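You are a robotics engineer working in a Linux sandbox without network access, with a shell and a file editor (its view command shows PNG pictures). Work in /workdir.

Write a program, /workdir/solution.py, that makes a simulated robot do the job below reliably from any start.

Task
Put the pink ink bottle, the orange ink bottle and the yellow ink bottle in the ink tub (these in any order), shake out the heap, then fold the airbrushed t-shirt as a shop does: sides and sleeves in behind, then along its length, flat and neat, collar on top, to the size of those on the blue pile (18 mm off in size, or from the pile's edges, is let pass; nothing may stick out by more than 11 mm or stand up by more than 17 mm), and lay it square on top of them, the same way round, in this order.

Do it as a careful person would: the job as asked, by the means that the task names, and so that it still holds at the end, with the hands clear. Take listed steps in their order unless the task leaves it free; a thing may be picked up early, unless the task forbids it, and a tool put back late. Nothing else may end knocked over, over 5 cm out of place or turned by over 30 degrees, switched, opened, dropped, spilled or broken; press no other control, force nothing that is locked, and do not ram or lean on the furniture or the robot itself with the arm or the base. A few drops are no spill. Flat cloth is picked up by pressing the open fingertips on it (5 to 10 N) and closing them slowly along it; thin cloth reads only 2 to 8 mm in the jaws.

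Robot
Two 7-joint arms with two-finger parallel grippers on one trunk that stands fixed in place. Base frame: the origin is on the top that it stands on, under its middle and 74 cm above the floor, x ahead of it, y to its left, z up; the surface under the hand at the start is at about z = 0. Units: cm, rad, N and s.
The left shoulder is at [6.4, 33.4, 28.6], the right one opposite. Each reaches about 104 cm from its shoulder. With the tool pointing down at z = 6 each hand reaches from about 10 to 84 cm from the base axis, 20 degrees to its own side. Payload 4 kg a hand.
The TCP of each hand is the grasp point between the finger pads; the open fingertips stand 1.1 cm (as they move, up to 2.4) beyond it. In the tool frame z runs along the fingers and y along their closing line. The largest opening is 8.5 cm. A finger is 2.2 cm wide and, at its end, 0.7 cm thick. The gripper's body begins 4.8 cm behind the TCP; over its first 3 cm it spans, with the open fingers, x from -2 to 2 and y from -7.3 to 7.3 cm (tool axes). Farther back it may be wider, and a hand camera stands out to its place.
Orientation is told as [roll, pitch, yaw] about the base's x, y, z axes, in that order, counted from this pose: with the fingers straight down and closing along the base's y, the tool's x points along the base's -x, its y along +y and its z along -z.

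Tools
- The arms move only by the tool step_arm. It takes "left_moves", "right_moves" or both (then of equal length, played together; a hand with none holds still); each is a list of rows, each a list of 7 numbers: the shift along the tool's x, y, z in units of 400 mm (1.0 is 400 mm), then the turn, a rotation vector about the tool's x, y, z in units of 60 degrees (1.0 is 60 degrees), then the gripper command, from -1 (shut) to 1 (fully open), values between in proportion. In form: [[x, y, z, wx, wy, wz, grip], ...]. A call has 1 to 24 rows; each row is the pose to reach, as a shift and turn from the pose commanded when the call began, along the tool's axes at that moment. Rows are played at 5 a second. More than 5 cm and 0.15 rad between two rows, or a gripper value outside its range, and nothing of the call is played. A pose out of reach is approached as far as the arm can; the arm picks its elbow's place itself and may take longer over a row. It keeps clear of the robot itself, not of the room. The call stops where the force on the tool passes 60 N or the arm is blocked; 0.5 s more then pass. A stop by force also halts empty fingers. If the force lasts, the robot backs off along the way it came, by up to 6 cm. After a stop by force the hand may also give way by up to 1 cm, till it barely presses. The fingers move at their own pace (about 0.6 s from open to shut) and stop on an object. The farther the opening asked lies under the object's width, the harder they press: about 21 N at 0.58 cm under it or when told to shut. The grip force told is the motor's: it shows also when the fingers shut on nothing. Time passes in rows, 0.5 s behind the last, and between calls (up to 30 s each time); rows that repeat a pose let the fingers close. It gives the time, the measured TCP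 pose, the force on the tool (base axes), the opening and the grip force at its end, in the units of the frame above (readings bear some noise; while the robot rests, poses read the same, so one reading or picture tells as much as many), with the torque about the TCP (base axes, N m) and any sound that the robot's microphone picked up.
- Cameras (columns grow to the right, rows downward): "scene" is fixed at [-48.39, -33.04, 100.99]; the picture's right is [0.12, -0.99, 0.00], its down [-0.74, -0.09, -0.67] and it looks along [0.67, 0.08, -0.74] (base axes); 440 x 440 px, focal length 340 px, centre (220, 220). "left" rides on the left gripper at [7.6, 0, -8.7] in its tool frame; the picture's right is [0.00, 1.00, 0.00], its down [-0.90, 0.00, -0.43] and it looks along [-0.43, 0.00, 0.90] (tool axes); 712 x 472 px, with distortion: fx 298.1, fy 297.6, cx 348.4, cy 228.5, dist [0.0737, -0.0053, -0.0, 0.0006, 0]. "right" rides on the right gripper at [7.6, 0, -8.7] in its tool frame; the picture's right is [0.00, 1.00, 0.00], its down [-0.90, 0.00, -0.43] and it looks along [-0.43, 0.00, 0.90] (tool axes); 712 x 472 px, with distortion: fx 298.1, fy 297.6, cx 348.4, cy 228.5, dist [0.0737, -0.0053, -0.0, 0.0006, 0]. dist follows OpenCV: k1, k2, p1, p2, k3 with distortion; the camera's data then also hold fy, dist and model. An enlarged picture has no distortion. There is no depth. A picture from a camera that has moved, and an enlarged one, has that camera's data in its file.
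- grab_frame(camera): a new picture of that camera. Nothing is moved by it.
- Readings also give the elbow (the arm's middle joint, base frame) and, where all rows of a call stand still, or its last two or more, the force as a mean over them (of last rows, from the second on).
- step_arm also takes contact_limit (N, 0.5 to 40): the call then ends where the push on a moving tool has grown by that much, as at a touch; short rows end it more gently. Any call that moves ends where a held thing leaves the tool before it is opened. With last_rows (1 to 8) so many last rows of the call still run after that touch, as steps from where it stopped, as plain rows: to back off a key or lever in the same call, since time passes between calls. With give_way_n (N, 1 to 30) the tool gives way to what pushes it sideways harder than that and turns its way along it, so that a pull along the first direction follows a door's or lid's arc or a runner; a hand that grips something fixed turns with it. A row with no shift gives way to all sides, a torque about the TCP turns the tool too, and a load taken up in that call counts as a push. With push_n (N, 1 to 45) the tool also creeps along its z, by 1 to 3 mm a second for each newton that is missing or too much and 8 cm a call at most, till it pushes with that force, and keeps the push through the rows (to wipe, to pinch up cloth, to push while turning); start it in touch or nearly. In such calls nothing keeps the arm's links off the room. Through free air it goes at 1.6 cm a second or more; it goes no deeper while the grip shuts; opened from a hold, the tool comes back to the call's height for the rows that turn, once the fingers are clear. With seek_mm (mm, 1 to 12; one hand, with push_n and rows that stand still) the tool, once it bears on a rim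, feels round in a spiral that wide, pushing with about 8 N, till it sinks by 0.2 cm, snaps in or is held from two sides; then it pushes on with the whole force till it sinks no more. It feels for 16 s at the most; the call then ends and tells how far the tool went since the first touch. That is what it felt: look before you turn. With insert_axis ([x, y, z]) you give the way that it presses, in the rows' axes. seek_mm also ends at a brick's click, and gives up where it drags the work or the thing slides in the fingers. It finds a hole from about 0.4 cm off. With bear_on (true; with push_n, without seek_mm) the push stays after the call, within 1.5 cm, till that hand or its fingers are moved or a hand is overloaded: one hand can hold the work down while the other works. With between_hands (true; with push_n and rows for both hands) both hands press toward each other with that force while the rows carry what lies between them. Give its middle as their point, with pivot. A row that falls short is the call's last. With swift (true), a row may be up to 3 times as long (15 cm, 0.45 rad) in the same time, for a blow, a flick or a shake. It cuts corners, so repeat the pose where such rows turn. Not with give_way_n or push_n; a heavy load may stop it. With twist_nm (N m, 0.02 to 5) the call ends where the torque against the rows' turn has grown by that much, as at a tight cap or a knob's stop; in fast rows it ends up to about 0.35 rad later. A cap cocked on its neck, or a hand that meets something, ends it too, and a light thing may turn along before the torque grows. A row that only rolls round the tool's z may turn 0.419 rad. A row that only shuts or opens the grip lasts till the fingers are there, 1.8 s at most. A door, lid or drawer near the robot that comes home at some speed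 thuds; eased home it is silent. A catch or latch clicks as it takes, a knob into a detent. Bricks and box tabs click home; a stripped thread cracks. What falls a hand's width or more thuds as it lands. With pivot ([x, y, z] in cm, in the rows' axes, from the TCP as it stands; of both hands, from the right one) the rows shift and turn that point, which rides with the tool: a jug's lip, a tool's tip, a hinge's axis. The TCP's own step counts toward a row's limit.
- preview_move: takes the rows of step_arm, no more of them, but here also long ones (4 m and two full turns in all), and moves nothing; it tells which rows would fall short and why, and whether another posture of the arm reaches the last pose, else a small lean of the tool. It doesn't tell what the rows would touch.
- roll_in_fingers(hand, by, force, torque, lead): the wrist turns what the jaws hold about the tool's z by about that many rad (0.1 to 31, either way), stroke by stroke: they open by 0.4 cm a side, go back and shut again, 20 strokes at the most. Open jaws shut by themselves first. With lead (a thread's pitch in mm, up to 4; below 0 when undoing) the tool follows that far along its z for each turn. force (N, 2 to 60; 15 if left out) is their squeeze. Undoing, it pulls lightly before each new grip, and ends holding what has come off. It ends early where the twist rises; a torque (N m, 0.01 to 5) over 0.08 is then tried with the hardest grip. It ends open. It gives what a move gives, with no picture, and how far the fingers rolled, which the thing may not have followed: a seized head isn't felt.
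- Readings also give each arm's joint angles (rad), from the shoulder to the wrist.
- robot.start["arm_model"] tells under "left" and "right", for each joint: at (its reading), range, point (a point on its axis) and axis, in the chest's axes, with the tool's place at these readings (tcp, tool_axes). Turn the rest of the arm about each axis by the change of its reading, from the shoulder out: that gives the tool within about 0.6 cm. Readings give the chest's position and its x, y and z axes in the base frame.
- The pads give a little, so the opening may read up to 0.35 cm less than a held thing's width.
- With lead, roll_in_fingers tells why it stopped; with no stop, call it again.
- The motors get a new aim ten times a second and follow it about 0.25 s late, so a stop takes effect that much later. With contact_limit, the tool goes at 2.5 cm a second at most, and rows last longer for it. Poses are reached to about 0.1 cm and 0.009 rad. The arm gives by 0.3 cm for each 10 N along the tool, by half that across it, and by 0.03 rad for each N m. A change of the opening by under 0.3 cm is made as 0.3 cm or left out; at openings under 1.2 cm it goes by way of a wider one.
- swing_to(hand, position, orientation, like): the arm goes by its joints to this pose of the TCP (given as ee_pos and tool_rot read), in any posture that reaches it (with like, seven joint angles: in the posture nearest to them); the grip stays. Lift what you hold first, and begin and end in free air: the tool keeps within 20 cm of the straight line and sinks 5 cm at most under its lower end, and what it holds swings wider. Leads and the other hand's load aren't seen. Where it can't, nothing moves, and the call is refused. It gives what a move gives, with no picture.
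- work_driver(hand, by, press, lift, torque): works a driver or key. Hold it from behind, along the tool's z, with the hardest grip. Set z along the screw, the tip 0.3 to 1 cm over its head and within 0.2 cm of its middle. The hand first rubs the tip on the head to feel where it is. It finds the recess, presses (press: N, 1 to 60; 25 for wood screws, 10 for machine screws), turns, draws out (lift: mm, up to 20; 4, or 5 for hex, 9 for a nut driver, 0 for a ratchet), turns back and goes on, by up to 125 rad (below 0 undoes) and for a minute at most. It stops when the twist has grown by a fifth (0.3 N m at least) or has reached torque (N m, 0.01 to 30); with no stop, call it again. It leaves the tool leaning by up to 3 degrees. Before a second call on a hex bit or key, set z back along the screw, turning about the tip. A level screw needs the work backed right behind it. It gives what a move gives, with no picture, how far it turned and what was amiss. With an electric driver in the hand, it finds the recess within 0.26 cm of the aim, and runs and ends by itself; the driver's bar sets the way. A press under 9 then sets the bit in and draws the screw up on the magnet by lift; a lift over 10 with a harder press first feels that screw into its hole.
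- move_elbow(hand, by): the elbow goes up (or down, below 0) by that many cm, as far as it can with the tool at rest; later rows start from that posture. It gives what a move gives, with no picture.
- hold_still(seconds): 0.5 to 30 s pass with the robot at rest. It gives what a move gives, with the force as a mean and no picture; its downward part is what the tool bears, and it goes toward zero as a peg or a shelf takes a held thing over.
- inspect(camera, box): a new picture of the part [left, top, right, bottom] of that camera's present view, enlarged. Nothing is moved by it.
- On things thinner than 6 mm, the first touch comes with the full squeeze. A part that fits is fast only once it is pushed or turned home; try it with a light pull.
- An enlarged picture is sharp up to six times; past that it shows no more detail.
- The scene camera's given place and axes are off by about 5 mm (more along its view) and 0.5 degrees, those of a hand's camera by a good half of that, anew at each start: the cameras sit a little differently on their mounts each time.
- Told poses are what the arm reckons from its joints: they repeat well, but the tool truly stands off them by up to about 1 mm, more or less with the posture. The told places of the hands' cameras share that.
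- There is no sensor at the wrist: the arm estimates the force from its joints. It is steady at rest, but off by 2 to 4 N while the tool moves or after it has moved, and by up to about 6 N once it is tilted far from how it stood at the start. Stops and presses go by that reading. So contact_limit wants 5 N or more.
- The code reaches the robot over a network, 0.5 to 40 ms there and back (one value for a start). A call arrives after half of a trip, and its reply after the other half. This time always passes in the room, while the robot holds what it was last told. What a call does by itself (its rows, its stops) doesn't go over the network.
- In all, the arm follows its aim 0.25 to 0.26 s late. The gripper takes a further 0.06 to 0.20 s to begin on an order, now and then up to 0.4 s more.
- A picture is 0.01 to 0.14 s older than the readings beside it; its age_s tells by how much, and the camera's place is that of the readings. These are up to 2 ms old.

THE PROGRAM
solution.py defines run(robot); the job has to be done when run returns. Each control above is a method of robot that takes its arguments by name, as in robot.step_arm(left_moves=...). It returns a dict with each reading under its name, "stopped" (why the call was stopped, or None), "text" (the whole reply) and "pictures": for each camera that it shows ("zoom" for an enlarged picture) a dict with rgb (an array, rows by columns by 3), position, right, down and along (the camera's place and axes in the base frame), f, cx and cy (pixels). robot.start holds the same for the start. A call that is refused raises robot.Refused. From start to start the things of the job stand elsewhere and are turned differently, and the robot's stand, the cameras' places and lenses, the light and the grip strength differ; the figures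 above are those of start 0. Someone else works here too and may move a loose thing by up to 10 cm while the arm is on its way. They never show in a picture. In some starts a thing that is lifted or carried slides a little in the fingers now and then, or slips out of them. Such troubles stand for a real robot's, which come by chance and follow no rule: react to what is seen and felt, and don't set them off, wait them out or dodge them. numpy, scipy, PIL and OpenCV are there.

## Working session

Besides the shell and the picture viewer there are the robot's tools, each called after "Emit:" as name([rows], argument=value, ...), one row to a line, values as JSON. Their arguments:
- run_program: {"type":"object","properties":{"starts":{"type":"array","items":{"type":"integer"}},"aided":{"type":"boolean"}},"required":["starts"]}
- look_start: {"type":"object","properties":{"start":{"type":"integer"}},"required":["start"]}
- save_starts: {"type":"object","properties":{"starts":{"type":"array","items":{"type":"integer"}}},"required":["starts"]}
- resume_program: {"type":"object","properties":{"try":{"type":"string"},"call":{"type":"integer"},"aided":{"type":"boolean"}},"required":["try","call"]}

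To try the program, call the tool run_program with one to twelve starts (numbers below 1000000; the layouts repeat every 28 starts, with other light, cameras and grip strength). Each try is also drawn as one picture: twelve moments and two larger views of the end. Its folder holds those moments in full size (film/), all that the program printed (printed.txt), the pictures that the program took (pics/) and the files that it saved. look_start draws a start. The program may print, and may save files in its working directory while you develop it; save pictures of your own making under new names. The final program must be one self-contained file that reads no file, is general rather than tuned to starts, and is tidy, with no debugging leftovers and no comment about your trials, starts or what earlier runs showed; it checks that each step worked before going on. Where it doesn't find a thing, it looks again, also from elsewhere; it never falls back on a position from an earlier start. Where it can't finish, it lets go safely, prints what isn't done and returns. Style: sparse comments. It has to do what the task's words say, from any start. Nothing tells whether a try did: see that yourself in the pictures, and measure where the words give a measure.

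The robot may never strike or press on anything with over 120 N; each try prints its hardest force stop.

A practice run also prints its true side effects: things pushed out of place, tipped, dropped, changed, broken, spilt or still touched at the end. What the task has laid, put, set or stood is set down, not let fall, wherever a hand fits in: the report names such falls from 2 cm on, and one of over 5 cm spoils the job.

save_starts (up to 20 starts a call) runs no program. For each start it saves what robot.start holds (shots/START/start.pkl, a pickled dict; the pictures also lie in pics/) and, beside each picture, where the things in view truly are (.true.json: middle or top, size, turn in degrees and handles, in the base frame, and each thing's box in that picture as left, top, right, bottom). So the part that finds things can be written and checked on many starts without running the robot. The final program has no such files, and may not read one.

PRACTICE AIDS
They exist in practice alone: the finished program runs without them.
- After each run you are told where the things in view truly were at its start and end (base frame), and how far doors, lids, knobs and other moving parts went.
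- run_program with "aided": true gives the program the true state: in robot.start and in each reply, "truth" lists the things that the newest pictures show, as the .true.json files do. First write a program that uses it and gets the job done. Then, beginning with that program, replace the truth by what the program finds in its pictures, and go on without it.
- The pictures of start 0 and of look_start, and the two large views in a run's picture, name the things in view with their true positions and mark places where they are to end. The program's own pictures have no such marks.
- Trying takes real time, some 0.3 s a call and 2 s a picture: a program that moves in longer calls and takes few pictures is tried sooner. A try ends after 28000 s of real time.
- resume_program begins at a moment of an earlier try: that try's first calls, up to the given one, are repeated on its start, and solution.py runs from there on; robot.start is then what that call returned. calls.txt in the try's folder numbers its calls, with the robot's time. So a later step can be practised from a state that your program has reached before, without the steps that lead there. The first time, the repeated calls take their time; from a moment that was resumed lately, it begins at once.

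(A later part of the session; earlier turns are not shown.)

```bash
cd /workdir; cat src/p4* src/p5*
```

```text
# ---------------------------------------------------------------- the things on the bench

TUB_SIZE, TUB_HEIGHT = np.array([15., 13.]), 4.5
PILE_SIZE, PILE_HEIGHT = np.array([23., 21.]), 4.1  # the size only starts the search
BOTTLE_RADIUS, BOTTLE_HEIGHT = 1.8, 9.9


def standing(xy):
    return Block([*xy, 0], [0, 0], BOTTLE_HEIGHT + .4, BOTTLE_RADIUS)


def find_tub(room, views, near):
    grid = Grid(near, 16, .3)
    evidence = np.minimum(*(Mosaic(grid, views, z)(lambda view: 1. * view.grey() - view.bench()) for z in (.3, TUB_HEIGHT)))
    evidence[room.bench.distance(grid.xy) > 0] = 0
    tub, match = fit_rectangle(grid, evidence, TUB_SIZE, TUB_HEIGHT)
    return tub if match > .4 else None


def find_pile(views, near, height=PILE_HEIGHT):
    """The top shirt of the pile, its frame pointing from the print to the collar, and how clearly it was seen."""
    grid = Grid(near, 24, .25)
    mosaic = Mosaic(grid, views, height - 1.4)
    cloth = mosaic(lambda view: np.maximum(view.shirt(), ~view.bench() & (view.light < 4.2)))
    pile, match = fit_rectangle(grid, (2 * cloth - 1) * mosaic.seen, PILE_SIZE, height + .2, True)
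    printed = (mosaic(View.inked) > .5) & (pile.distance(grid.xy) < 0)
    if grid.area(printed) < 25:
        return pile, 0.
    quarters = np.round(wrap(angle(pile.xy - grid.xy[printed].mean(0)) - pile.frame[2]) / (np.pi / 2))
    pile.frame[2] += quarters * np.pi / 2
    pile.size = pile.size[::-1] if quarters % 2 else pile.size
    return pile, match


def find_things(room, views):
    """Enters the pile, the heap, the tub and the rags in the room; returns what was not found."""
    grid = Grid(room.bench.corners(), 2, .5)
    mosaic, on_bench = Mosaic(grid, views, 2.), room.bench.distance(grid.xy) < 1
    blue = grid.opened((mosaic(View.shirt_blue) > .7) & on_bench, 1.)
    inked = (mosaic(View.inked) > .5) & on_bench
    shirts = []
    for part in grid.parts(grid.opened(blue | inked, 2.5), 70):
        if grid.area(part & blue) > 100:
            shirts.append(part)
        else:
            whole = ndimage.binary_dilation(part, iterations=12, mask=inked)
            room.things[f'rag {len(room.things)}'] = Lump(grid.outline(whole), 5.5)
    piles = [find_pile(views, grid.xy[part].mean(0)) for part in shirts]
    if piles and max(match for _, match in piles) > .4:
        room.things['pile'] = max(piles, key=lambda found: found[1])[0]
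        heaps = [part for part in shirts if room.things['pile'].distance(grid.xy[part].mean(0)) > 0]
        if heaps:
            room.things['heap'] = Lump(grid.outline(heaps[0]), 9.)
    grey = np.minimum(mosaic(View.grey), 1 - 4 * mosaic(View.bench)) > .5
    for part in grid.parts(grid.opened(grey & (room.bench.distance(grid.xy) < -3), 2.), 50):
        tub = find_tub(room, views, grid.xy[part].mean(0))
        if tub:
            room.things['tub'] = tub
            break
    spot_bottles(room, views, INKS)
    return [name for name in ('pile', 'heap', 'tub', *INKS) if name not in room.things]


def ink_spot(room, view, ink):
    """The pixel in the middle of a bottle's coloured body, or None."""
    _, _, stats, pixels = cv2.connectedComponentsWithStats(view.inked(ink).astype(np.uint8))
    coloured = [thing for name, thing in room.things.items() if name.startswith(('pile', 'heap', 'rag'))]
    for i in 1 + np.argsort(-stats[1:, 4])[:8]:
        point, low = at_height(view.ground(pixels[i], 5.), 5.), view.ground(pixels[i], 3.)
        area = stats[i, 4] * (norm(point - view.position) / view.focal[0]) ** 2
        around = point + np.array([[1.5, 0, 0], [-1.5, 0, 0], [0, 1.5, 0], [0, -1.5, 0]])
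        if (2.5 < area < 28 and view.sees(around).all() and room.bench.distance(point) < 0
                and all(thing.distance(low) > 1.5 for thing in coloured)):
            return pixels[i]
    return None


def spot_bottles(room, views, inks):
    """Enters each bottle, as standing, where its best view shows it; returns the inks that were seen."""
    seen = []
    for ink in inks:
        places, quality = [], []
        for view in views:
            pixel = ink_spot(room, view, ink)
            if pixel is not None:
                xy = view.ground(pixel, 5.)
                places.append(xy + .5 * unit(xy - view.position[:2]))
                quality.append(view.ray(pixel)[2] ** 4 * 20 / view.position[2])
        if places:
            votes = (norm(np.array(places)[:, None] - places) < 4).sum(1)
            room.things[ink] = standing(places[np.argmax(votes + quality)])
            seen.append(ink)
    return seen


def look_round(rig):
    """Maps the bench and everything on it."""
    views = [rig.view(camera, rig.robot.start['pictures'][camera]) for camera in ('scene', *HANDS)]
    rig.room = Room(*find_bench(views))
    rig.unwind()
    views += [rig.view(hand) for hand in HANDS]
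    for thorough in (.55, .9, 1.3):
        rig.survey(views, thorough)
        rig.room, rig.posts = Room(*find_bench(views)), {}
        missing = find_things(rig.room, views)
        if not missing:
            return
    raise Failed('not found: ' + ', '.join(missing))


# ---------------------------------------------------------------- the bottles

TUB_SPOTS = np.array([[-3.4, -2.4], [3.4, -2.4], [0., 2.6]])
BOTTLE_LEANS = np.array([-.785, -.6, -.45, -.3, -.15, 0., .15, .3, .45, .6, .785, .95])
BOTTLE_HOLD, HOVER = 7., 13.


def rate_holds(room, hand, options, ignore):
    margin = np.minimum(room.margin(hand, options, ignore=ignore), room.margin(hand, changed(options, (0, 0, HOVER))))
    return np.minimum(margin, 4) + 4 * np.minimum(margin - 1, 0) - .3 * np.abs(options[..., 3] - azimuth(hand, options))


def upright_holds(room, hand, xy, z, opening, ignore):
    """For each lean of the hand, the score and the state of its best hold on a bottle that stands at xy."""
    yaw = azimuth(hand, xy) + np.arange(-2.6, 2.61, .13)
    options = state(xy, z, yaw, BOTTLE_LEANS[:, None, None] * heading(yaw), opening)
    score = rate_holds(room, hand, options, ignore)
    return score.max(1), options[np.arange(len(options)), score.argmax(1)]


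def bottle_holds(room, hand, ink):
    """As upright_holds; a lying bottle is taken aslant, so that the opposite slant stands it up."""
    bottle = room.things[ink]
    if bottle.height > BOTTLE_HEIGHT:
        return upright_holds(room, hand, bottle.xy, BOTTLE_HOLD, 6., (ink,))
    az = azimuth(hand, bottle.xy)
    yaw = az + wrap(bottle.frame[2] + np.pi * (BOTTLE_LEANS < 0) - az)
    options = state(to_world(bottle.frame, [1., 0.]), 2.55, yaw, -.785 * heading(bottle.frame[2]), 6.)
    return rate_holds(room, hand, options, (ink,)) - 99 * (np.abs(BOTTLE_LEANS) != .785), options


def plan_bottle(room, inks, spots):
    """The bottle to move next, the hand, the spot in the tub, and the states that take it and set it down."""
    options = []
    for hand in HANDS:
        puts = {spot: upright_holds(room, hand, to_world(room.things['tub'].frame, TUB_SPOTS[spot]), BOTTLE_HOLD + .4, 5., ())
                for spot in spots}
        for ink in inks:
            ease, takes = bottle_holds(room, hand, ink)
            for spot, (put_ease, put) in puts.items():
                score = ease + put_ease - 2 * np.abs(BOTTLE_LEANS)
                best = score.argmax()
                options.append((score[best], ink, hand, spot, takes[best], put[best], best))
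    score, *plan = max(options, key=lambda option: option[0])
    if score < -12:
        raise Failed('no hand can move the bottles')
    return plan


def find_bottle(rig, ink, near):
    """Looks for a bottle from two sides, which tells whether it stands or lies."""
    room, sightings, posts = rig.room, [], []
    for reach in (10, 10, 22, 40, 40):
        points = at_height(near + reach * product([-1, 0, 1], [-1, 0, 1]), 3.)
        view = rig.look(points[room.bench.distance(points) < 3], avoid=posts, apart=28.)
        posts.append(view.post)
        pixel = ink_spot(room, view, ink)
        if pixel is not None:
            sightings.append((view, pixel))
            near = view.ground(pixel, 4.)
        if len(sightings) == 2:
            break
    else:
        raise Failed(f'the {ink} bottle is not in sight')
    views = [view for view, _ in sightings]
    spread = [norm(np.subtract(*(view.ground(pixel, z) for view, pixel in sightings))) for z in (2.6, 6.2)]
    if spread[1] < spread[0]:
        spot_bottles(room, views, [ink])
        return
    body = np.mean([view.ground(pixel, 2.6) for view, pixel in sightings], 0)
    turns = np.arange(72) * np.pi / 36
    inside, outside = product(np.arange(-5.4, 3.3, .6), [-1.2, 0, 1.2]), product(np.arange(-5.4, 5.6, 1.), [-2.5, 2.5])
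    frames = at_height(np.broadcast_to(body, (72, 2)), turns)[:, None]
    score = sum(sign * view.sample(view.bench(), at_height(to_world(frames, local), BOTTLE_RADIUS)).mean(1)
                for view in views for sign, local in ((-1, inside), (1, np.vstack([outside, [[5., 0]] * 6]))))
    turn = angle((np.exp(20 * (score - score.max()))[:, None] * heading(turns)).sum(0))
    room.things[ink] = Block([*body - heading(turn), turn], [BOTTLE_HEIGHT - 2, 1.6], 2 * BOTTLE_RADIUS, 1.)


def find_tub_again(rig, view=None):
    """Updates the tub's place, with the bottles in it; returns how far it has moved."""
    room = rig.room
    old = room.things['tub']
    tub = view and find_tub(room, [view], old.xy)
    if not tub or norm(tub.xy - old.xy) > 2:
        around = at_height(old.xy + 14 * product([-1, 0, 1], [-1, 0, 1]), 2.)
        hands = [hand for hand in HANDS if rig.aim[hand][6] > 3]
        tub = find_tub(room, [rig.look(around, hands), rig.view('scene'), *([view] if view else [])], old.xy)
    if not tub:
        raise Failed('the tub is not in sight')
    if norm(tub.xy - old.xy) < 2:
        return 0.
    tub.frame[2] = old.frame[2] + wrap(2 * (tub.frame[2] - old.frame[2])) / 2
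    for ink in INKS:
        if ink in room.things and old.distance(room.things[ink].xy) < 0:
            room.things[ink] = standing(to_world(tub.frame, to_local(old.frame, room.things[ink].xy)))
    room.things['tub'] = tub
    return norm(tub.corners() - old.corners()).max()


def take_bottle(rig, ink, hand, take):
    """Picks a bottle up; False if things are not where they were."""
    room = rig.room
    rig.travel(hand, changed(take, (0, 0, HOVER), opening=OPEN), floor=18.)
    before = {name: room.things[name] for name in INKS}
    if before[ink].height > BOTTLE_HEIGHT:
        seen = spot_bottles(room, [rig.view(hand)], [name for name in INKS if before[name].height > BOTTLE_HEIGHT])
        if ink not in seen:
            find_bottle(rig, ink, before[ink].xy)
        if ink not in seen or any(norm(room.things[name].xy - before[name].xy) > 2 for name in seen):
            return False
        take = changed(take, room.things[ink].xy - take[:2])
    rig.settle(hand)
    stopped = rig.play(rig.script(hand).to({hand: [changed(take, (0, 0, 7)), take]}, 3.))
    if not stopped:
        rig.play(rig.script(hand).by(opening=0.).wait(3))
    if stopped or abs(rig.width(hand) - 2 * BOTTLE_RADIUS) > .5:
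        raise Failed(f'the {ink} bottle was missed')
    return True


def set_bottle(rig, ink, hand, spot, lean):
    """Carries the held bottle over the tub and stands it on its spot."""
    room = rig.room
    for _ in range(3):
        xy = to_world(room.things['tub'].frame, TUB_SPOTS[spot])
        put = upright_holds(room, hand, xy, BOTTLE_HOLD + .4, 5., ())[1][lean]
        rig.travel(hand, changed(put, (0, 0, HOVER), opening=0.), floor=BOTTLE_HOLD + HOVER)
        view = rig.view(hand)
        view.hiders = np.vstack([view.hiders, [[*changed(rig.aim[hand], (0, 0, z))[:3], 2.3] for z in (-6, -4, -2, 0, 2)]])
        if find_tub_again(rig, view) < 1.5 and norm(rig.aim[hand][:2] - xy) < 1:
            break
    put[:2] = to_world(room.things['tub'].frame, TUB_SPOTS[spot])
    rig.settle(hand)
    rig.play(rig.script(hand).to({hand: [changed(put, (0, 0, 9), opening=0.), changed(put, (0, 0, 2.5), opening=0.)]}))
    rig.play(rig.script(hand).by(z=put[2] - 1.8, step=.4), contact_limit=6)
    rig.play(rig.script(hand).by(opening=5.).wait(2).by((0, 0, HOVER)).by(opening=OPEN).wait(2))
    room.things[ink] = standing(put[:2])
    if not spot_bottles(room, [rig.view(hand)], [ink]) or room.things['tub'].distance(room.things[ink].xy) > -1:
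        raise Failed(f'the {ink} bottle is not in the tub')


def tidy_bottles(rig):
    room = rig.room
    for _ in range(14):
        tub = room.things['tub']
        inks = [ink for ink in INKS if tub.distance(room.things[ink].xy) > -1]
        if not inks:
            return
        gaps = np.min([room.things[ink].distance(to_world(tub.frame, TUB_SPOTS)) for ink in INKS], 0)
        ink, hand, spot, take, _, lean = plan_bottle(room, inks, np.argsort(-gaps)[:len(inks)])
        try:
            if take_bottle(rig, ink, hand, take):
                del room.things[ink]
                rig.play(rig.script(hand).by(z=BOTTLE_HOLD + HOVER + .4))
                set_bottle(rig, ink, hand, spot, lean)
        except Failed as trouble:
            print('Looking for the bottle again:', trouble)
            near = rig.aim[hand][:2].copy() if isinstance(trouble, Slipped) or ink not in room.things else room.things[ink].xy
            rig.let_go(hand, BOTTLE_HOLD)
            room.things[ink] = standing(near)
            find_bottle(rig, ink, near)
    raise Failed('the bottles are not all in the tub')

# ---------------------------------------------------------------- seeing the shirt

# The open shirt: x runs from the hem to the collar. This is its left half.
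HALF_SHIRT = np.array([[0, 0], [0, 17.1], [28.9, 17.7], [28.3, 21.9], [37, 27.2], [44.4, 14.9], [47.5, 6.7], [48.5, 5.6], [47.4, 0]])
HEM_CORNER, SLEEVE_TIP, SHOULDER_SEAM = HALF_SHIRT[[1, 4, 5]]
PRINT_AT, PRINT_RADIUS = np.array([28.5, 0.]), 8.


def resampled(polygon, step):
    closed = np.vstack([polygon, polygon[:1]])
    along = np.r_[0, np.cumsum(norm(np.diff(closed, axis=0)))]
    steps = np.arange(0, along[-1], step)
    return np.column_stack([np.interp(steps, along, closed[:, i]) for i in (0, 1)])


class Shape:
    """A region of a grid, with its outline (anticlockwise, a point each cm) and the distance from that."""

    def __init__(self, grid, mask):
        self.grid, self.mask, self.area = grid, mask, grid.area(mask)
        self.field = ndimage.gaussian_filter(grid.depth(mask), .7)
        self.slope = np.gradient(ndimage.gaussian_filter(self.field, .6 / grid.cell), grid.cell)
        outline = ndimage.gaussian_filter1d(grid.outline(mask), 1.5, axis=0, mode='wrap')
        self.outline = resampled(outline if (perp(outline) * np.roll(outline, -1, 0)).sum() > 0 else outline[::-1], 1.)

    def depth(self, xy):
        return self.grid.sample(self.field, xy, -20.)

    def inward(self, xy):
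        return unit(np.stack([self.grid.sample(slope, xy) for slope in self.slope], -1))

    def edge(self, start, direction, reach=9.):
        """Where a ray from inside leaves the region, or None."""
        ray = start + np.arange(0, reach, .1)[:, None] * direction
        outside = self.depth(ray) < 0
        return ray[outside.argmax()] if outside.any() and not outside[0] else None


def pattern():
    polygon = np.vstack([HALF_SHIRT, HALF_SHIRT[-2:0:-1] * [1, -1]])
    grid = Grid(polygon, 15, .25)
    corners = np.round((polygon - grid.origin) / grid.cell)[:, ::-1].astype(np.int32)
    return Shape(grid, cv2.fillPoly(np.zeros(grid.xy.shape[:2], np.uint8), [corners], 1) > 0)


PATTERN = pattern()


class Match:
    """A pose of the open shirt's pattern, and which points of its outline the seen outline bears out."""

    def __init__(self, shirt, frame):
        self.frame = frame = np.array(frame)
        normals = PATTERN.inward(PATTERN.outline)
        for tolerance in (1.6, 1.3, 1., 1., .8, .8, .8):
            points, turned = to_world(frame, PATTERN.outline), to_world([0, 0, frame[2]], normals)
            depth, inward = shirt.depth(points), shirt.inward(points)
            self.fits = np.exp(-.5 * (depth / tolerance) ** 2) * ((inward * turned).sum(1) > .8) * (np.abs(depth) < 2 * tolerance)
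            slope = np.column_stack([inward, (inward * perp(points - frame[:2])).sum(1)]) * self.fits[:, None]
            frame -= np.linalg.solve(slope.T @ slope + np.diag([.3, .3, 100.]), slope.T @ (depth * self.fits))
        self.stray = 4. * (PATTERN.depth(to_local(frame, shirt.samples)) < -1.2).sum()
        self.score = self.fits.sum() - .12 * self.stray
        self.print_seen = (norm(to_local(frame, shirt.printed) - PRINT_AT) < PRINT_RADIUS + 3).sum() * shirt.grid.cell ** 2

    def near(self, point, radius):
        """The share of the outline round a point of the pattern that fits."""
        return self.fits[norm(PATTERN.outline - point) < radius].mean()

    def flat_side(self, side):
        """Whether that side lies out flat, from the hem corner by the sleeve to the shoulder."""
        parts = ((HEM_CORNER, 8, .55), ([16, 17.4], 8, .65), (SLEEVE_TIP, 8, .5), ([46, 10], 5, .5))
        return all(self.near(np.multiply(point, [1, side]), radius) > least for point, radius, least in parts)


class Shirt(Shape):
    """The shirt as seen from above."""

    def __init__(self, room, views, near, z=.5):
        grid = Grid(near, 32, .3)
        blocks = [thing for name, thing in room.things.items() if name not in (*HANDS, 'mast')]
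        mosaic = Mosaic(grid, views, z, blocks)
        blue, inset = mosaic(View.shirt_blue), -room.bench.distance(grid.xy)
        cloth = np.where(inset > 1, mosaic(View.shirt) > .42, (blue > .7) & (inset > -4))
        cloth, blue = grid.opened(grid.closed(cloth, .6), .6), blue > .7
        parts = sorted(grid.parts(cloth, 25), key=lambda part: -(part & blue).sum())
        if not parts or grid.area(parts[0] & blue) < 20:
            raise Failed('the shirt is not in sight')
        super().__init__(grid, ndimage.binary_fill_holes(parts[0]))
        self.printed = grid.xy[grid.opened(mosaic(View.inked) > .5, .6) & self.mask]
        spots = product(*(np.arange(low, high, 2.) for low, high in zip(self.outline.min(0), self.outline.max(0))))
        self.samples = spots[self.depth(spots) > 0]
        self.views, self.z = views, z

    def unseen_rim(self, room):
        """Points next to the shirt that the hands' cameras have not seen."""
        rim = self.outline - 1.5 * self.inward(self.outline)
        rim = at_height(rim[room.free(rim) > 2.5], .5)
        return rim[~np.any([view.sees(rim) for view in self.views if view.hand], 0)]

    def tips(self):
        """The corners of the outline: (point, inward direction, share of a disc round it that is cloth)."""
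        disc = product(np.arange(-4.5, 4.6, .5), np.arange(-4.5, 4.6, .5))
        disc = disc[norm(disc) < 4.6]
        inside = self.depth(self.outline[:, None] + disc) > 0
        share = inside.mean(1)
        corner = (share == ndimage.minimum_filter1d(share, 9, mode='wrap')) & (share < .41)
        return [(self.outline[i], unit(disc[inside[i]].mean(0)), share[i]) for i in np.flatnonzero(corner)]

    def match(self):
        """The pose of the open shirt that explains most of the outline."""
        chords = []
        for outline, step in ((self.outline, 2), (PATTERN.outline, 1)):
            a, b = outline[::step], np.roll(outline, -12, 0)[::step]
            chords.append(((a + b) / 2, angle(b - a), norm(b - a)))
        (middle, turn, length), (own_middle, own_turn, own_length) = chords
        i, j = np.nonzero(np.abs(length[:, None] - own_length) < 1.)
        turn = turn[i] - own_turn[j]
        frames = at_height(to_world(at_height(middle[i], turn), -own_middle[j]), turn)
        score = 3 * np.exp(-.5 * (self.depth(to_world(frames[:, None], PATTERN.outline[::3])) / 1.2) ** 2).sum(1)
        frames, score = frames[np.argsort(-score)[:900]], np.sort(score)[::-1][:900]
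        score = score - .12 * 16 * (PATTERN.depth(to_local(frames[:, None], self.samples[::4])) < -2).sum(1)
        matches = []
        for _ in range(20):
            best = frames[score.argmax()]
            matches.append(Match(self, best))
            score[(norm(to_world(frames, PRINT_AT) - to_world(best, PRINT_AT)) < 2.5) & (np.abs(wrap(frames[:, 2] - best[2])) < .12)] = -1e3
        return max(matches, key=lambda match: match.score + .1 * min(match.print_seen, 150))


def see_shirt(rig, near, z):
    """Looks at the shirt where it should be, then round about, then all over the bench."""
    room, views = rig.room, []
    near = near[room.bench.distance(near) < 4]
    for search in range(3):
        if search == 0 and len(near):
            views.append(rig.look(at_height(near, z)))
        else:
            rig.survey(views, .5 * search)
            near = room.bench.corners()
        try:
            shirt = Shirt(room, views + [rig.view('scene')], near, z)
            break
        except Failed:
            shirt = None
    if shirt is None:
        raise Failed('the shirt is not in sight')
    for _ in range(3):
        rim = shirt.unseen_rim(room)
        if len(rim) < 2:
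            break
        around = (shirt.outline - 2 * shirt.inward(shirt.outline))[::8]
        beyond = rim[:, :2] - 5 * shirt.inward(rim)
        points = np.vstack([around, beyond[np.linspace(0, len(rim) - 1, len(around)).astype(int)]])
        views.append(rig.look(at_height(points, 0.), avoid=[view.post for view in views]))
        shirt = Shirt(room, views + shirt.views[-1:], shirt.outline, z)
    return shirt
```

```bash
cd /workdir; cat src/p6*
```

```text
# ---------------------------------------------------------------- planning what the hands do with cloth

class Reach:
    """Rasters of the free part of the bench, and of how easily each hand gets to a place or pinches there."""
    HEIGHTS, CLOSINGS = (3., 30., 55., 72.), 12

    def __init__(self, room):
        self.room, self.grid = room, Grid(room.bench.corners(), 18, 3.)
        self.ease, self.pinch_ease, self.fine = {}, {}, Grid(room.bench.corners(), 18, 1.)
        posts = [room.things[name].distance(self.fine.xy) for name in (*HANDS, 'mast')]
        self.space = np.minimum(room.free(self.fine.xy), np.min(posts, 0) - 2)
        self.headroom = np.min(posts + [room.wall_gap(self.fine.xy), 7 - room.bench.distance(self.fine.xy)], 0) - 2
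        spots = to_world(room.bench.frame, product(*(np.arange(-half, half, 2.) for half in room.bench.size / 2)))
        self.spots = spots[room.free(spots, ignore=('pile',)) > 1]
        self.frames = np.concatenate([at_height(self.spots, room.bench.frame[2] + turn) for turn in np.arange(36) * np.pi / 18])
        near = room.bench.distance(self.grid.xy) < 18
        for hand in HANDS:
            az = azimuth(hand, self.grid.xy[near])
            for z in self.HEIGHTS:
                leans = np.arange(-.3, .76, .15) if z < 10 else np.arange(0, 1.6, .25)
                options = state(self.grid.xy[near], z, az, leans[:, None, None] * heading(az), 4.)
                ease = np.minimum(room.margin(hand, options, ignore=('pile',)), 8.) - (z < 10) * 7 * np.abs(leans)[:, None]
                self.ease[hand, z] = np.full(near.shape, -30.)
                self.ease[hand, z][near] = ease.max(0)
            self.pinch_ease[hand] = self.rate_pinches(hand)

    def rate_pinches(self, hand):
        near = (self.room.bench.distance(self.grid.xy) < 4) & (self.ease[hand, 3.] > -8)
        xy, table = self.grid.xy[near], np.full((self.CLOSINGS, *near.shape), -30.)
        az, leans = azimuth(hand, xy), np.array([-.7, -.45, -.22, 0, .22, .45, .7])[:, None]
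        for k in range(2 * self.CLOSINGS):
            yaw = az + wrap(k * np.pi / self.CLOSINGS + np.pi / 2 - az)
            lean = leans[..., None] * heading(yaw)
            margin = self.room.margin(hand, state(xy - 2.2 * lean, 2.5, yaw, lean, 4.5), ignore=('pile',))
            score = np.minimum(margin, 6) - 7 * np.abs(leans) - .3 * np.abs(yaw - az)
            table[k % self.CLOSINGS][near] = np.maximum(table[k % self.CLOSINGS][near], score.max(0))
        table = np.max([table, np.roll(table, 1, 0) - 1, np.roll(table, -1, 0) - 1], 0)
        return np.concatenate([table, table[:1]])

    def free(self, xy, give=0.):
        """The room for cloth to lie here; it may overlap other things by the give, but has to keep off the tub."""
        return np.minimum(self.fine.sample(self.space, xy, -20.) + give, 2 * self.room.things['tub'].distance(xy) - 4)

    def tall(self, xy):
        """The room for cloth to hang here."""
        return self.fine.sample(self.headroom, xy, -20.)

    def of(self, hand, xy, z=3.):
        level = min(self.HEIGHTS, key=lambda height: abs(height - z))
        return self.grid.sample(self.ease[hand, level], xy, -30.)

    def of_pinch(self, hand, xy, closing):
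        index = [closing % np.pi * self.CLOSINGS / np.pi, *((xy - self.grid.origin) / self.grid.cell).T]
        return ndimage.map_coordinates(self.pinch_ease[hand], index, order=1, cval=-30.)

    def of_pair(self, frames, points, closing=None, ends=None, hands=HANDS):
        """For each frame, the ease of pinching two of its points, the first with one of these hands, and of taking them on."""
        options = []
        for first in hands:
            ease = []
            for pair, direction in [(points, closing)] + ([] if ends is None else [(ends, None)]):
                spots = dict(zip((first, OTHER[first]), (to_world(frames, point) for point in pair)))
                ease.append(uncrossed(spots['left'], spots['right']) + 3)
                ease += [self.of(hand, xy) if direction is None else self.of_pinch(hand, xy, frames[:, 2] + direction)
                         for hand, xy in spots.items()]
            options.append(np.min(ease, 0))
        return np.max(options, 0)


def uncrossed(left, right):
    """Positive where the hands can stand at these two points without the arms crossing."""
    left, right = np.asarray(left)[..., :2], np.asarray(right)[..., :2]
    gaps = []
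    for hand, own, foreign in (('left', left, right), ('right', right, left)):
        arm = own - SHOULDER[hand][:2]
        t = np.clip(((foreign - SHOULDER[hand][:2]) * arm).sum(-1) / (arm ** 2).sum(-1), 0, 1)
        side = (unit(perp(arm)) * (foreign - own)).sum(-1) * (1 if hand == 'right' else -1)
        gaps.append(norm(SHOULDER[hand][:2] + t[..., None] * arm - foreign) * np.where((side < 0) & (t < 1), -1, 1))
    return np.minimum(*gaps) - 12


def pinches(room, hand, xy, closing, slack, opening, step, ignore):
    """For each way round, the best states that put both fingertips on the point, closing about along a direction.

    The finger that lies ahead in that direction stands higher by the step."""
    found = []
    for flip in (0., np.pi):
        turn, lean = product(np.linspace(-slack, slack, 5), np.arange(-.75, .76, .075)).T
        az = azimuth(hand, xy)
        yaw = az + wrap(closing + np.pi / 2 + flip - az) + turn
        leans = lean[:, None] * heading(yaw) + step / opening * heading(closing + turn)
        tip = tip_length(opening)
        options = state(xy - tip * np.sinc(lean / np.pi)[:, None] * leans,
                        step / 2 * (1 + 1.4 / opening) + tip * np.cos(norm(leans)) + .9 * np.abs(np.sin(lean)), yaw, leans, opening)
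        margin = np.minimum(room.margin(hand, options, ignore=ignore), room.margin(hand, changed(options, (0, 0, 9))))
        score = np.minimum(margin, 6) + 3 * np.minimum(margin - 1, 0) - 7 * np.abs(lean) - 2.5 * np.abs(turn) - .5 * np.abs(yaw - az)
        best = [i for i in np.argsort(-score)[:45] if margin[i] > 0]
        if best:
            found.append((score[best], options[best]))
    return found


def grips(room, points, closings, slack, opening, hands=HANDS, step=0., ignore=()):
    """Ways to pinch one point or two, the first with one of these hands: (score, {hand: state}), in the points' order."""
    def ways(hand, i):
        return pinches(room, hand, points[i], closings[i], slack, opening, step, ignore)

    if len(points) == 1:
        return [(scores[0], {hand: states[0]}) for hand in hands for scores, states in ways(hand, 0)]
    found = []
    for first in hands:
        if uncrossed(*(points if first == 'left' else points[::-1])) > -6:
            for (one, a), (two, b) in itertools.product(ways(first, 0), ways(OTHER[first], 1)):
                gap = arm_gap(posture(first, a)[1][:, None], posture(OTHER[first], b)[1])
                score = .5 * np.minimum(one[:, None], two) + .25 * (one[:, None] + two) + np.minimum(gap - 3, 0) - 99 * (gap < 0)
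                i, j = np.unravel_index(score.argmax(), score.shape)
                if gap[i, j] > 0:
                    found.append((score[i, j], {first: a[i], OTHER[first]: b[j]}))
    return found


def with_leans(room, keys, fixed, wishes=None):
    """The hands' keys with leans that keep them clear of the room and of each other."""
    hands = sorted(keys, key=lambda hand: -norm(keys[hand][-1][:2] - SHOULDER[hand][:2]))
    other = None
    for hand in (hands + hands[:1])[:2 * len(hands) - 1]:
        keys[hand] = fit_leans(room, hand, keys[hand], fixed, other, wish=wishes[hand] if wishes else 0.)[0]
        other = posture(hand, keys[hand])[1]
    return keys


def middle(states):
    return np.mean([tips_of(s) for s in states.values()], 0)


def spread_to(states, span):
    """Two hands' states, moved along the line between them to that distance."""
    centre = middle(states)
    return {hand: changed(s, centre + span / 2 * unit(s[:2] - centre) - s[:2]) for hand, s in states.items()}


def drawing(drop, run):
    """The way (rows x, z) of a hold that draws its cloth down flat behind it, and ends at x = 0."""
    back = np.minimum(run, [run, .74 * drop + 2, .44 * drop + 2, .14 * drop + 2, 1.5, 0.])
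    return np.column_stack([-back, [drop + 1.5, .8 * drop + 1, .5 * drop + 1, .15 * drop + 2, 3.4, 3.]])


def turn_between(starts, ends):
    """How far two hands turn about each other from their starts to their ends, without crossing."""
    return (wrap(angle(ends['left'] - ends['right']) - np.pi / 2)
            - wrap(angle(starts['left'][:2] - starts['right'][:2]) - np.pi / 2))


class Lay:
    """Lifting held cloth, carrying it and letting it down along a way (rows x, z) in a frame.

    drop is how far the cloth hangs down, turn how far the hold is turned while carried (None: as suits the arm).
    The fingers end tilted backward by the tilt, and go on by the stroke after letting go."""

    def __init__(self, starts, frame, turn, drop, way, tilt=0., stroke=0.):
        self.starts, self.frame, self.turn, self.drop, self.way = starts, frame, turn, drop, way
        self.tilt, self.stroke = tilt, stroke
        self.carry, self.rows, self.score = None, None, -np.inf

    def carry_keys(self, room, bulge):
        """The keys up to where the cloth hangs ready, and the hanging cloth's gap from the robot and the bench's edge."""
        here, ready = middle(self.starts), to_world(self.frame, [self.way[0, 0], 0.])
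        halfway = (here + ready) / 2
        via = halfway + bulge * unit(halfway - np.mean([SHOULDER[hand][:2] for hand in self.starts], 0))
        t = np.array([0, 0, 0, .1, .32, .55, .78, 1])[:, None]
        path, keys = (1 - t) ** 2 * here + 2 * t * (1 - t) * via + t * t * ready, {}
        for hand, start in self.starts.items():
            keys[hand] = k = np.repeat(changed(start, opening=0.)[None], len(t), 0)
            if self.turn is None:
                k[:, :2] += path - here
                k[:, 3] = azimuth(hand, path) + (1 - .7 * t[:, 0]) * (start[3] - azimuth(hand, start))
            else:
                k[:, :2] += to_world(at_height(path, t[:, 0] * self.turn), tips_of(start) - here) - tips_of(start)
                k[:, 3] += t[:, 0] * self.turn
        ends = [k[2:, :2] for k in keys.values()]
        sheet = np.linspace(ends[0], ends[-1], 7)
        sheet = np.linspace(sheet[:, :-1], sheet[:, 1:], 3)
        below = [thing.height for thing in room.things.values() if thing.height < 12 and thing.distance(sheet).min() < 12]
        height = min(max(self.drop + 2.5 + 1.3 * max(below, default=0.), self.way[0, 1] + 1), 76.)
        for k in keys.values():
            k[1:, 2] = np.maximum(k[0, 2], [k[0, 2] + 6, .5 * height, .92 * height] + [height] * 4)
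        tall = min(room.things[name].distance(sheet).min() for name in (*HANDS, 'mast'))
        return keys, min(tall - 6, room.wall_gap(sheet).min() - 4, 3 - room.bench.distance(sheet).max(), 0) - .4 * len(below)

    def descent_keys(self, room, ready):
        """The keys down to where the hands let go, and one more for the end of the stroke."""
        way = np.vstack([self.way, self.way[-1] + [self.stroke + 1, .3]])
        path, keys = to_world(self.frame, way * [1, 0]), {}
        for hand, s in ready.items():
            keys[hand] = k = np.repeat(s[None], len(path) + 1, 0)
            k[1:, :3] = at_height(path + s[:2] - middle(ready), way[:, 1])
            if self.turn is None:
                k[:, 3] += azimuth(hand, k) - azimuth(hand, s)
        wish = -self.tilt * np.minimum(np.linspace(0, 1.15, len(path) + 1), 1)[:, None] * heading(self.frame[2])
        return with_leans(room, keys, (0,), dict.fromkeys(keys, wish))

    def rate_descent(self, rig, keys):
        margin = rig.margin(subdivide(keys), alone=len(keys) == 1).min()
        askew = max(norm(k[-2, 4:6] + self.tilt * heading(self.frame[2])) for k in keys.values())
        return 1.5 * min(margin - 2, 0) - 3 * askew if margin > -.3 else -np.inf

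    def work_out(self, rig, span=None):
        """Finds the best way, and scores it: 0 if nothing is tight."""
        room, best = rig.room, -np.inf
        for bulge in (0, 16, 32, -16):
            keys, clear = self.carry_keys(room, bulge)
            if clear < -9 or clear - .01 * abs(bulge) < best:
                continue
            keys = with_leans(room, keys, (0, 1))
            margin = rig.margin(subdivide(keys), alone=len(keys) == 1).min()
            score = clear - .01 * abs(bulge) + 1.5 * min(margin - 2, 0)
            if margin > -.3 and score > best:
                self.carry, best = keys, score
        if self.carry is not None:
            ready = {hand: k[-1] for hand, k in self.carry.items()}
            keys = self.descent_keys(room, spread_to(ready, span) if span else ready)
            best += self.rate_descent(rig, keys)
            self.rows = subdivide({hand: np.vstack([self.carry[hand], keys[hand]]) for hand in keys})
        return best


def places(reach, footprint, frames=None):
    """The frames where a footprint (rows x, y, give) fits on the bench, and how well."""
    frames = reach.frames if frames is None else frames
    space = np.full(len(frames), 4.)
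    for x, y, give in footprint[np.argsort(-norm(footprint[:, :2]))]:
        space = np.minimum(space, reach.free(to_world(frames, [x, y]), give))
        frames, space = frames[space > -2.5], space[space > -2.5]
    return frames, space + 2 * np.minimum(space - 1, 0)


def distinct(frames, score, count):
    """The indices of the best frames that are not alike."""
    score, found = score.copy(), []
    while len(found) < count and len(score) and score.max() > -40:
        found.append(score.argmax())
        best = frames[found[-1]]
        score[(norm(frames[:, :2] - best[:2]) < 5) & (np.abs(wrap(frames[:, 2] - best[2])) < .2)] = -np.inf
    return found


def plan_lay(rig, reach, holds, drop, footprint, later, span=0., sides=(1,), stroke=0.):
    """Chooses a hold, a place for the cloth and the way there.

    The footprint is given in the lay's frame with the first hand of a hold at +y; side -1 is its mirror image.
    later(frames, side) tells how easy the next step is from there."""
    options = []
    if not holds:
        raise Failed('the shirt is out of reach')
    for side, (run, cost) in itertools.product(sides, ((drop + 3, 0.), (.76 * drop, 9. if stroke else 3.5))):
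        tracks = product(np.arange(-.6 * drop, stroke + 1, 5.), [-span / 2 - 1, span / 2 + 1], [30.])
        frames, base = places(reach, np.maximum(np.vstack([footprint * [1, side, 1], tracks]), [-run, -99, 0]))
        if not len(frames):
            continue
        ease = later(frames, side)
        base = base + np.minimum(ease, 5) - 5 + np.minimum(ease - 1, 0)
        back = heading(frames[:, 2])
        for hold_score, starts in holds:
            ends = {hand: to_world(frames, [0, sign * side * span / 2]) for hand, sign in zip(starts, (1, -1))}
            ease = np.min([reach.of(hand, xy - share * run * back, z) for hand, xy in ends.items()
                           for share, z in ((0, 3), (.55, .5 * drop), (1, drop + 6))], 0)
            hanging = np.linspace(*[*ends.values(), *ends.values()][:2], 5) - run * back
            ease = np.minimum(ease, reach.tall(hanging).min(0))
            turn = np.zeros(len(frames))
            if len(starts) == 2:
                ease = np.min([ease] + [uncrossed(ends['left'] - s * back, ends['right'] - s * back) for s in (0, run)], 0)
                turn = turn_between(starts, ends)
                for hand in starts:
                    ease = np.minimum(ease, 10 * (2.7 - np.abs(starts[hand][3] + turn - azimuth(hand, ends[hand]))))
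            score = hold_score + base - cost + np.minimum(ease, 5) + 2 * np.minimum(ease - 2, 0) - .7 * np.abs(turn)
            score -= .025 * norm(frames[:, :2] - run * back - middle(starts))
            options += [(score[i], Lay(starts, frames[i], turn[i] if span else None, drop, drawing(drop, run), stroke=stroke))
                        for i in distinct(frames, score, 6)]
    best = None
    for score, lay in sorted(options, key=lambda option: -option[0])[:24]:
        if score < (best.score + 1 if best else -40):
            break
        lay.score = score + lay.work_out(rig, span)
        if lay.score > (best.score if best else -40):
            best = lay
    if best is None:
        raise Failed('no place to lay the shirt')
    return best


def riding(s, frames):
    """The states of a hand that keeps its place on a thing which moves through these frames."""
    turns = frames[:, 2] - frames[0, 2]
    keys = np.repeat(s[..., None, :], len(frames), -2)
    keys[..., :2] = to_world(frames, to_local(frames[0], keys))
    keys[..., 3] += turns
    keys[..., 4:6] = to_world(at_height(0 * frames[:, :2], turns), keys[..., 4:6])
    return keys


def plan_slide(room, frames, spots, z, ignore=()):
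    """The score and the keys of hands that press on these spots of a thing and take it through the frames."""
    def ways(hand, spot):
        xy = to_world(frames[0], spot)
        yaw, lean = product(azimuth(hand, xy) + np.arange(-2.4, 2.5, .3), np.arange(-.6, .61, .15)).T
        leans, tip = lean[:, None] * heading(yaw), tip_length(8.)
        keys = riding(state(xy - tip * leans, z + tip * np.cos(lean) + .9 * np.abs(np.sin(lean)), yaw, leans, 8.), frames)
        margin = room.margin(hand, keys, ignore=ignore).min(1)
        score = np.minimum(margin, 5) - 99 * (margin < 0) - 6 * np.abs(lean) - .3 * np.abs(keys[..., 3] - azimuth(hand, keys)).max(1)
        return [(score[i], keys[i]) for i in np.argsort(-score)[:6]]

    options = []
    for hands in (HANDS, HANDS[::-1]):
        for choice in itertools.product(*map(ways, hands, spots)):
            keys = {hand: k for hand, (_, k) in zip(hands, choice)}
            gap = arm_gap(*(posture(hand, k)[1] for hand, k in keys.items())).min() if len(keys) == 2 else 9.
            options.append((min(score for score, _ in choice) + min(gap - 3, 0) - 99 * (gap < 0), keys))
    return max(options, key=lambda option: option[0])


def way_between(start, goal, count=7):
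    return np.linspace(start, [*goal[:2], start[2] + wrap(goal[2] - start[2])], count)
```

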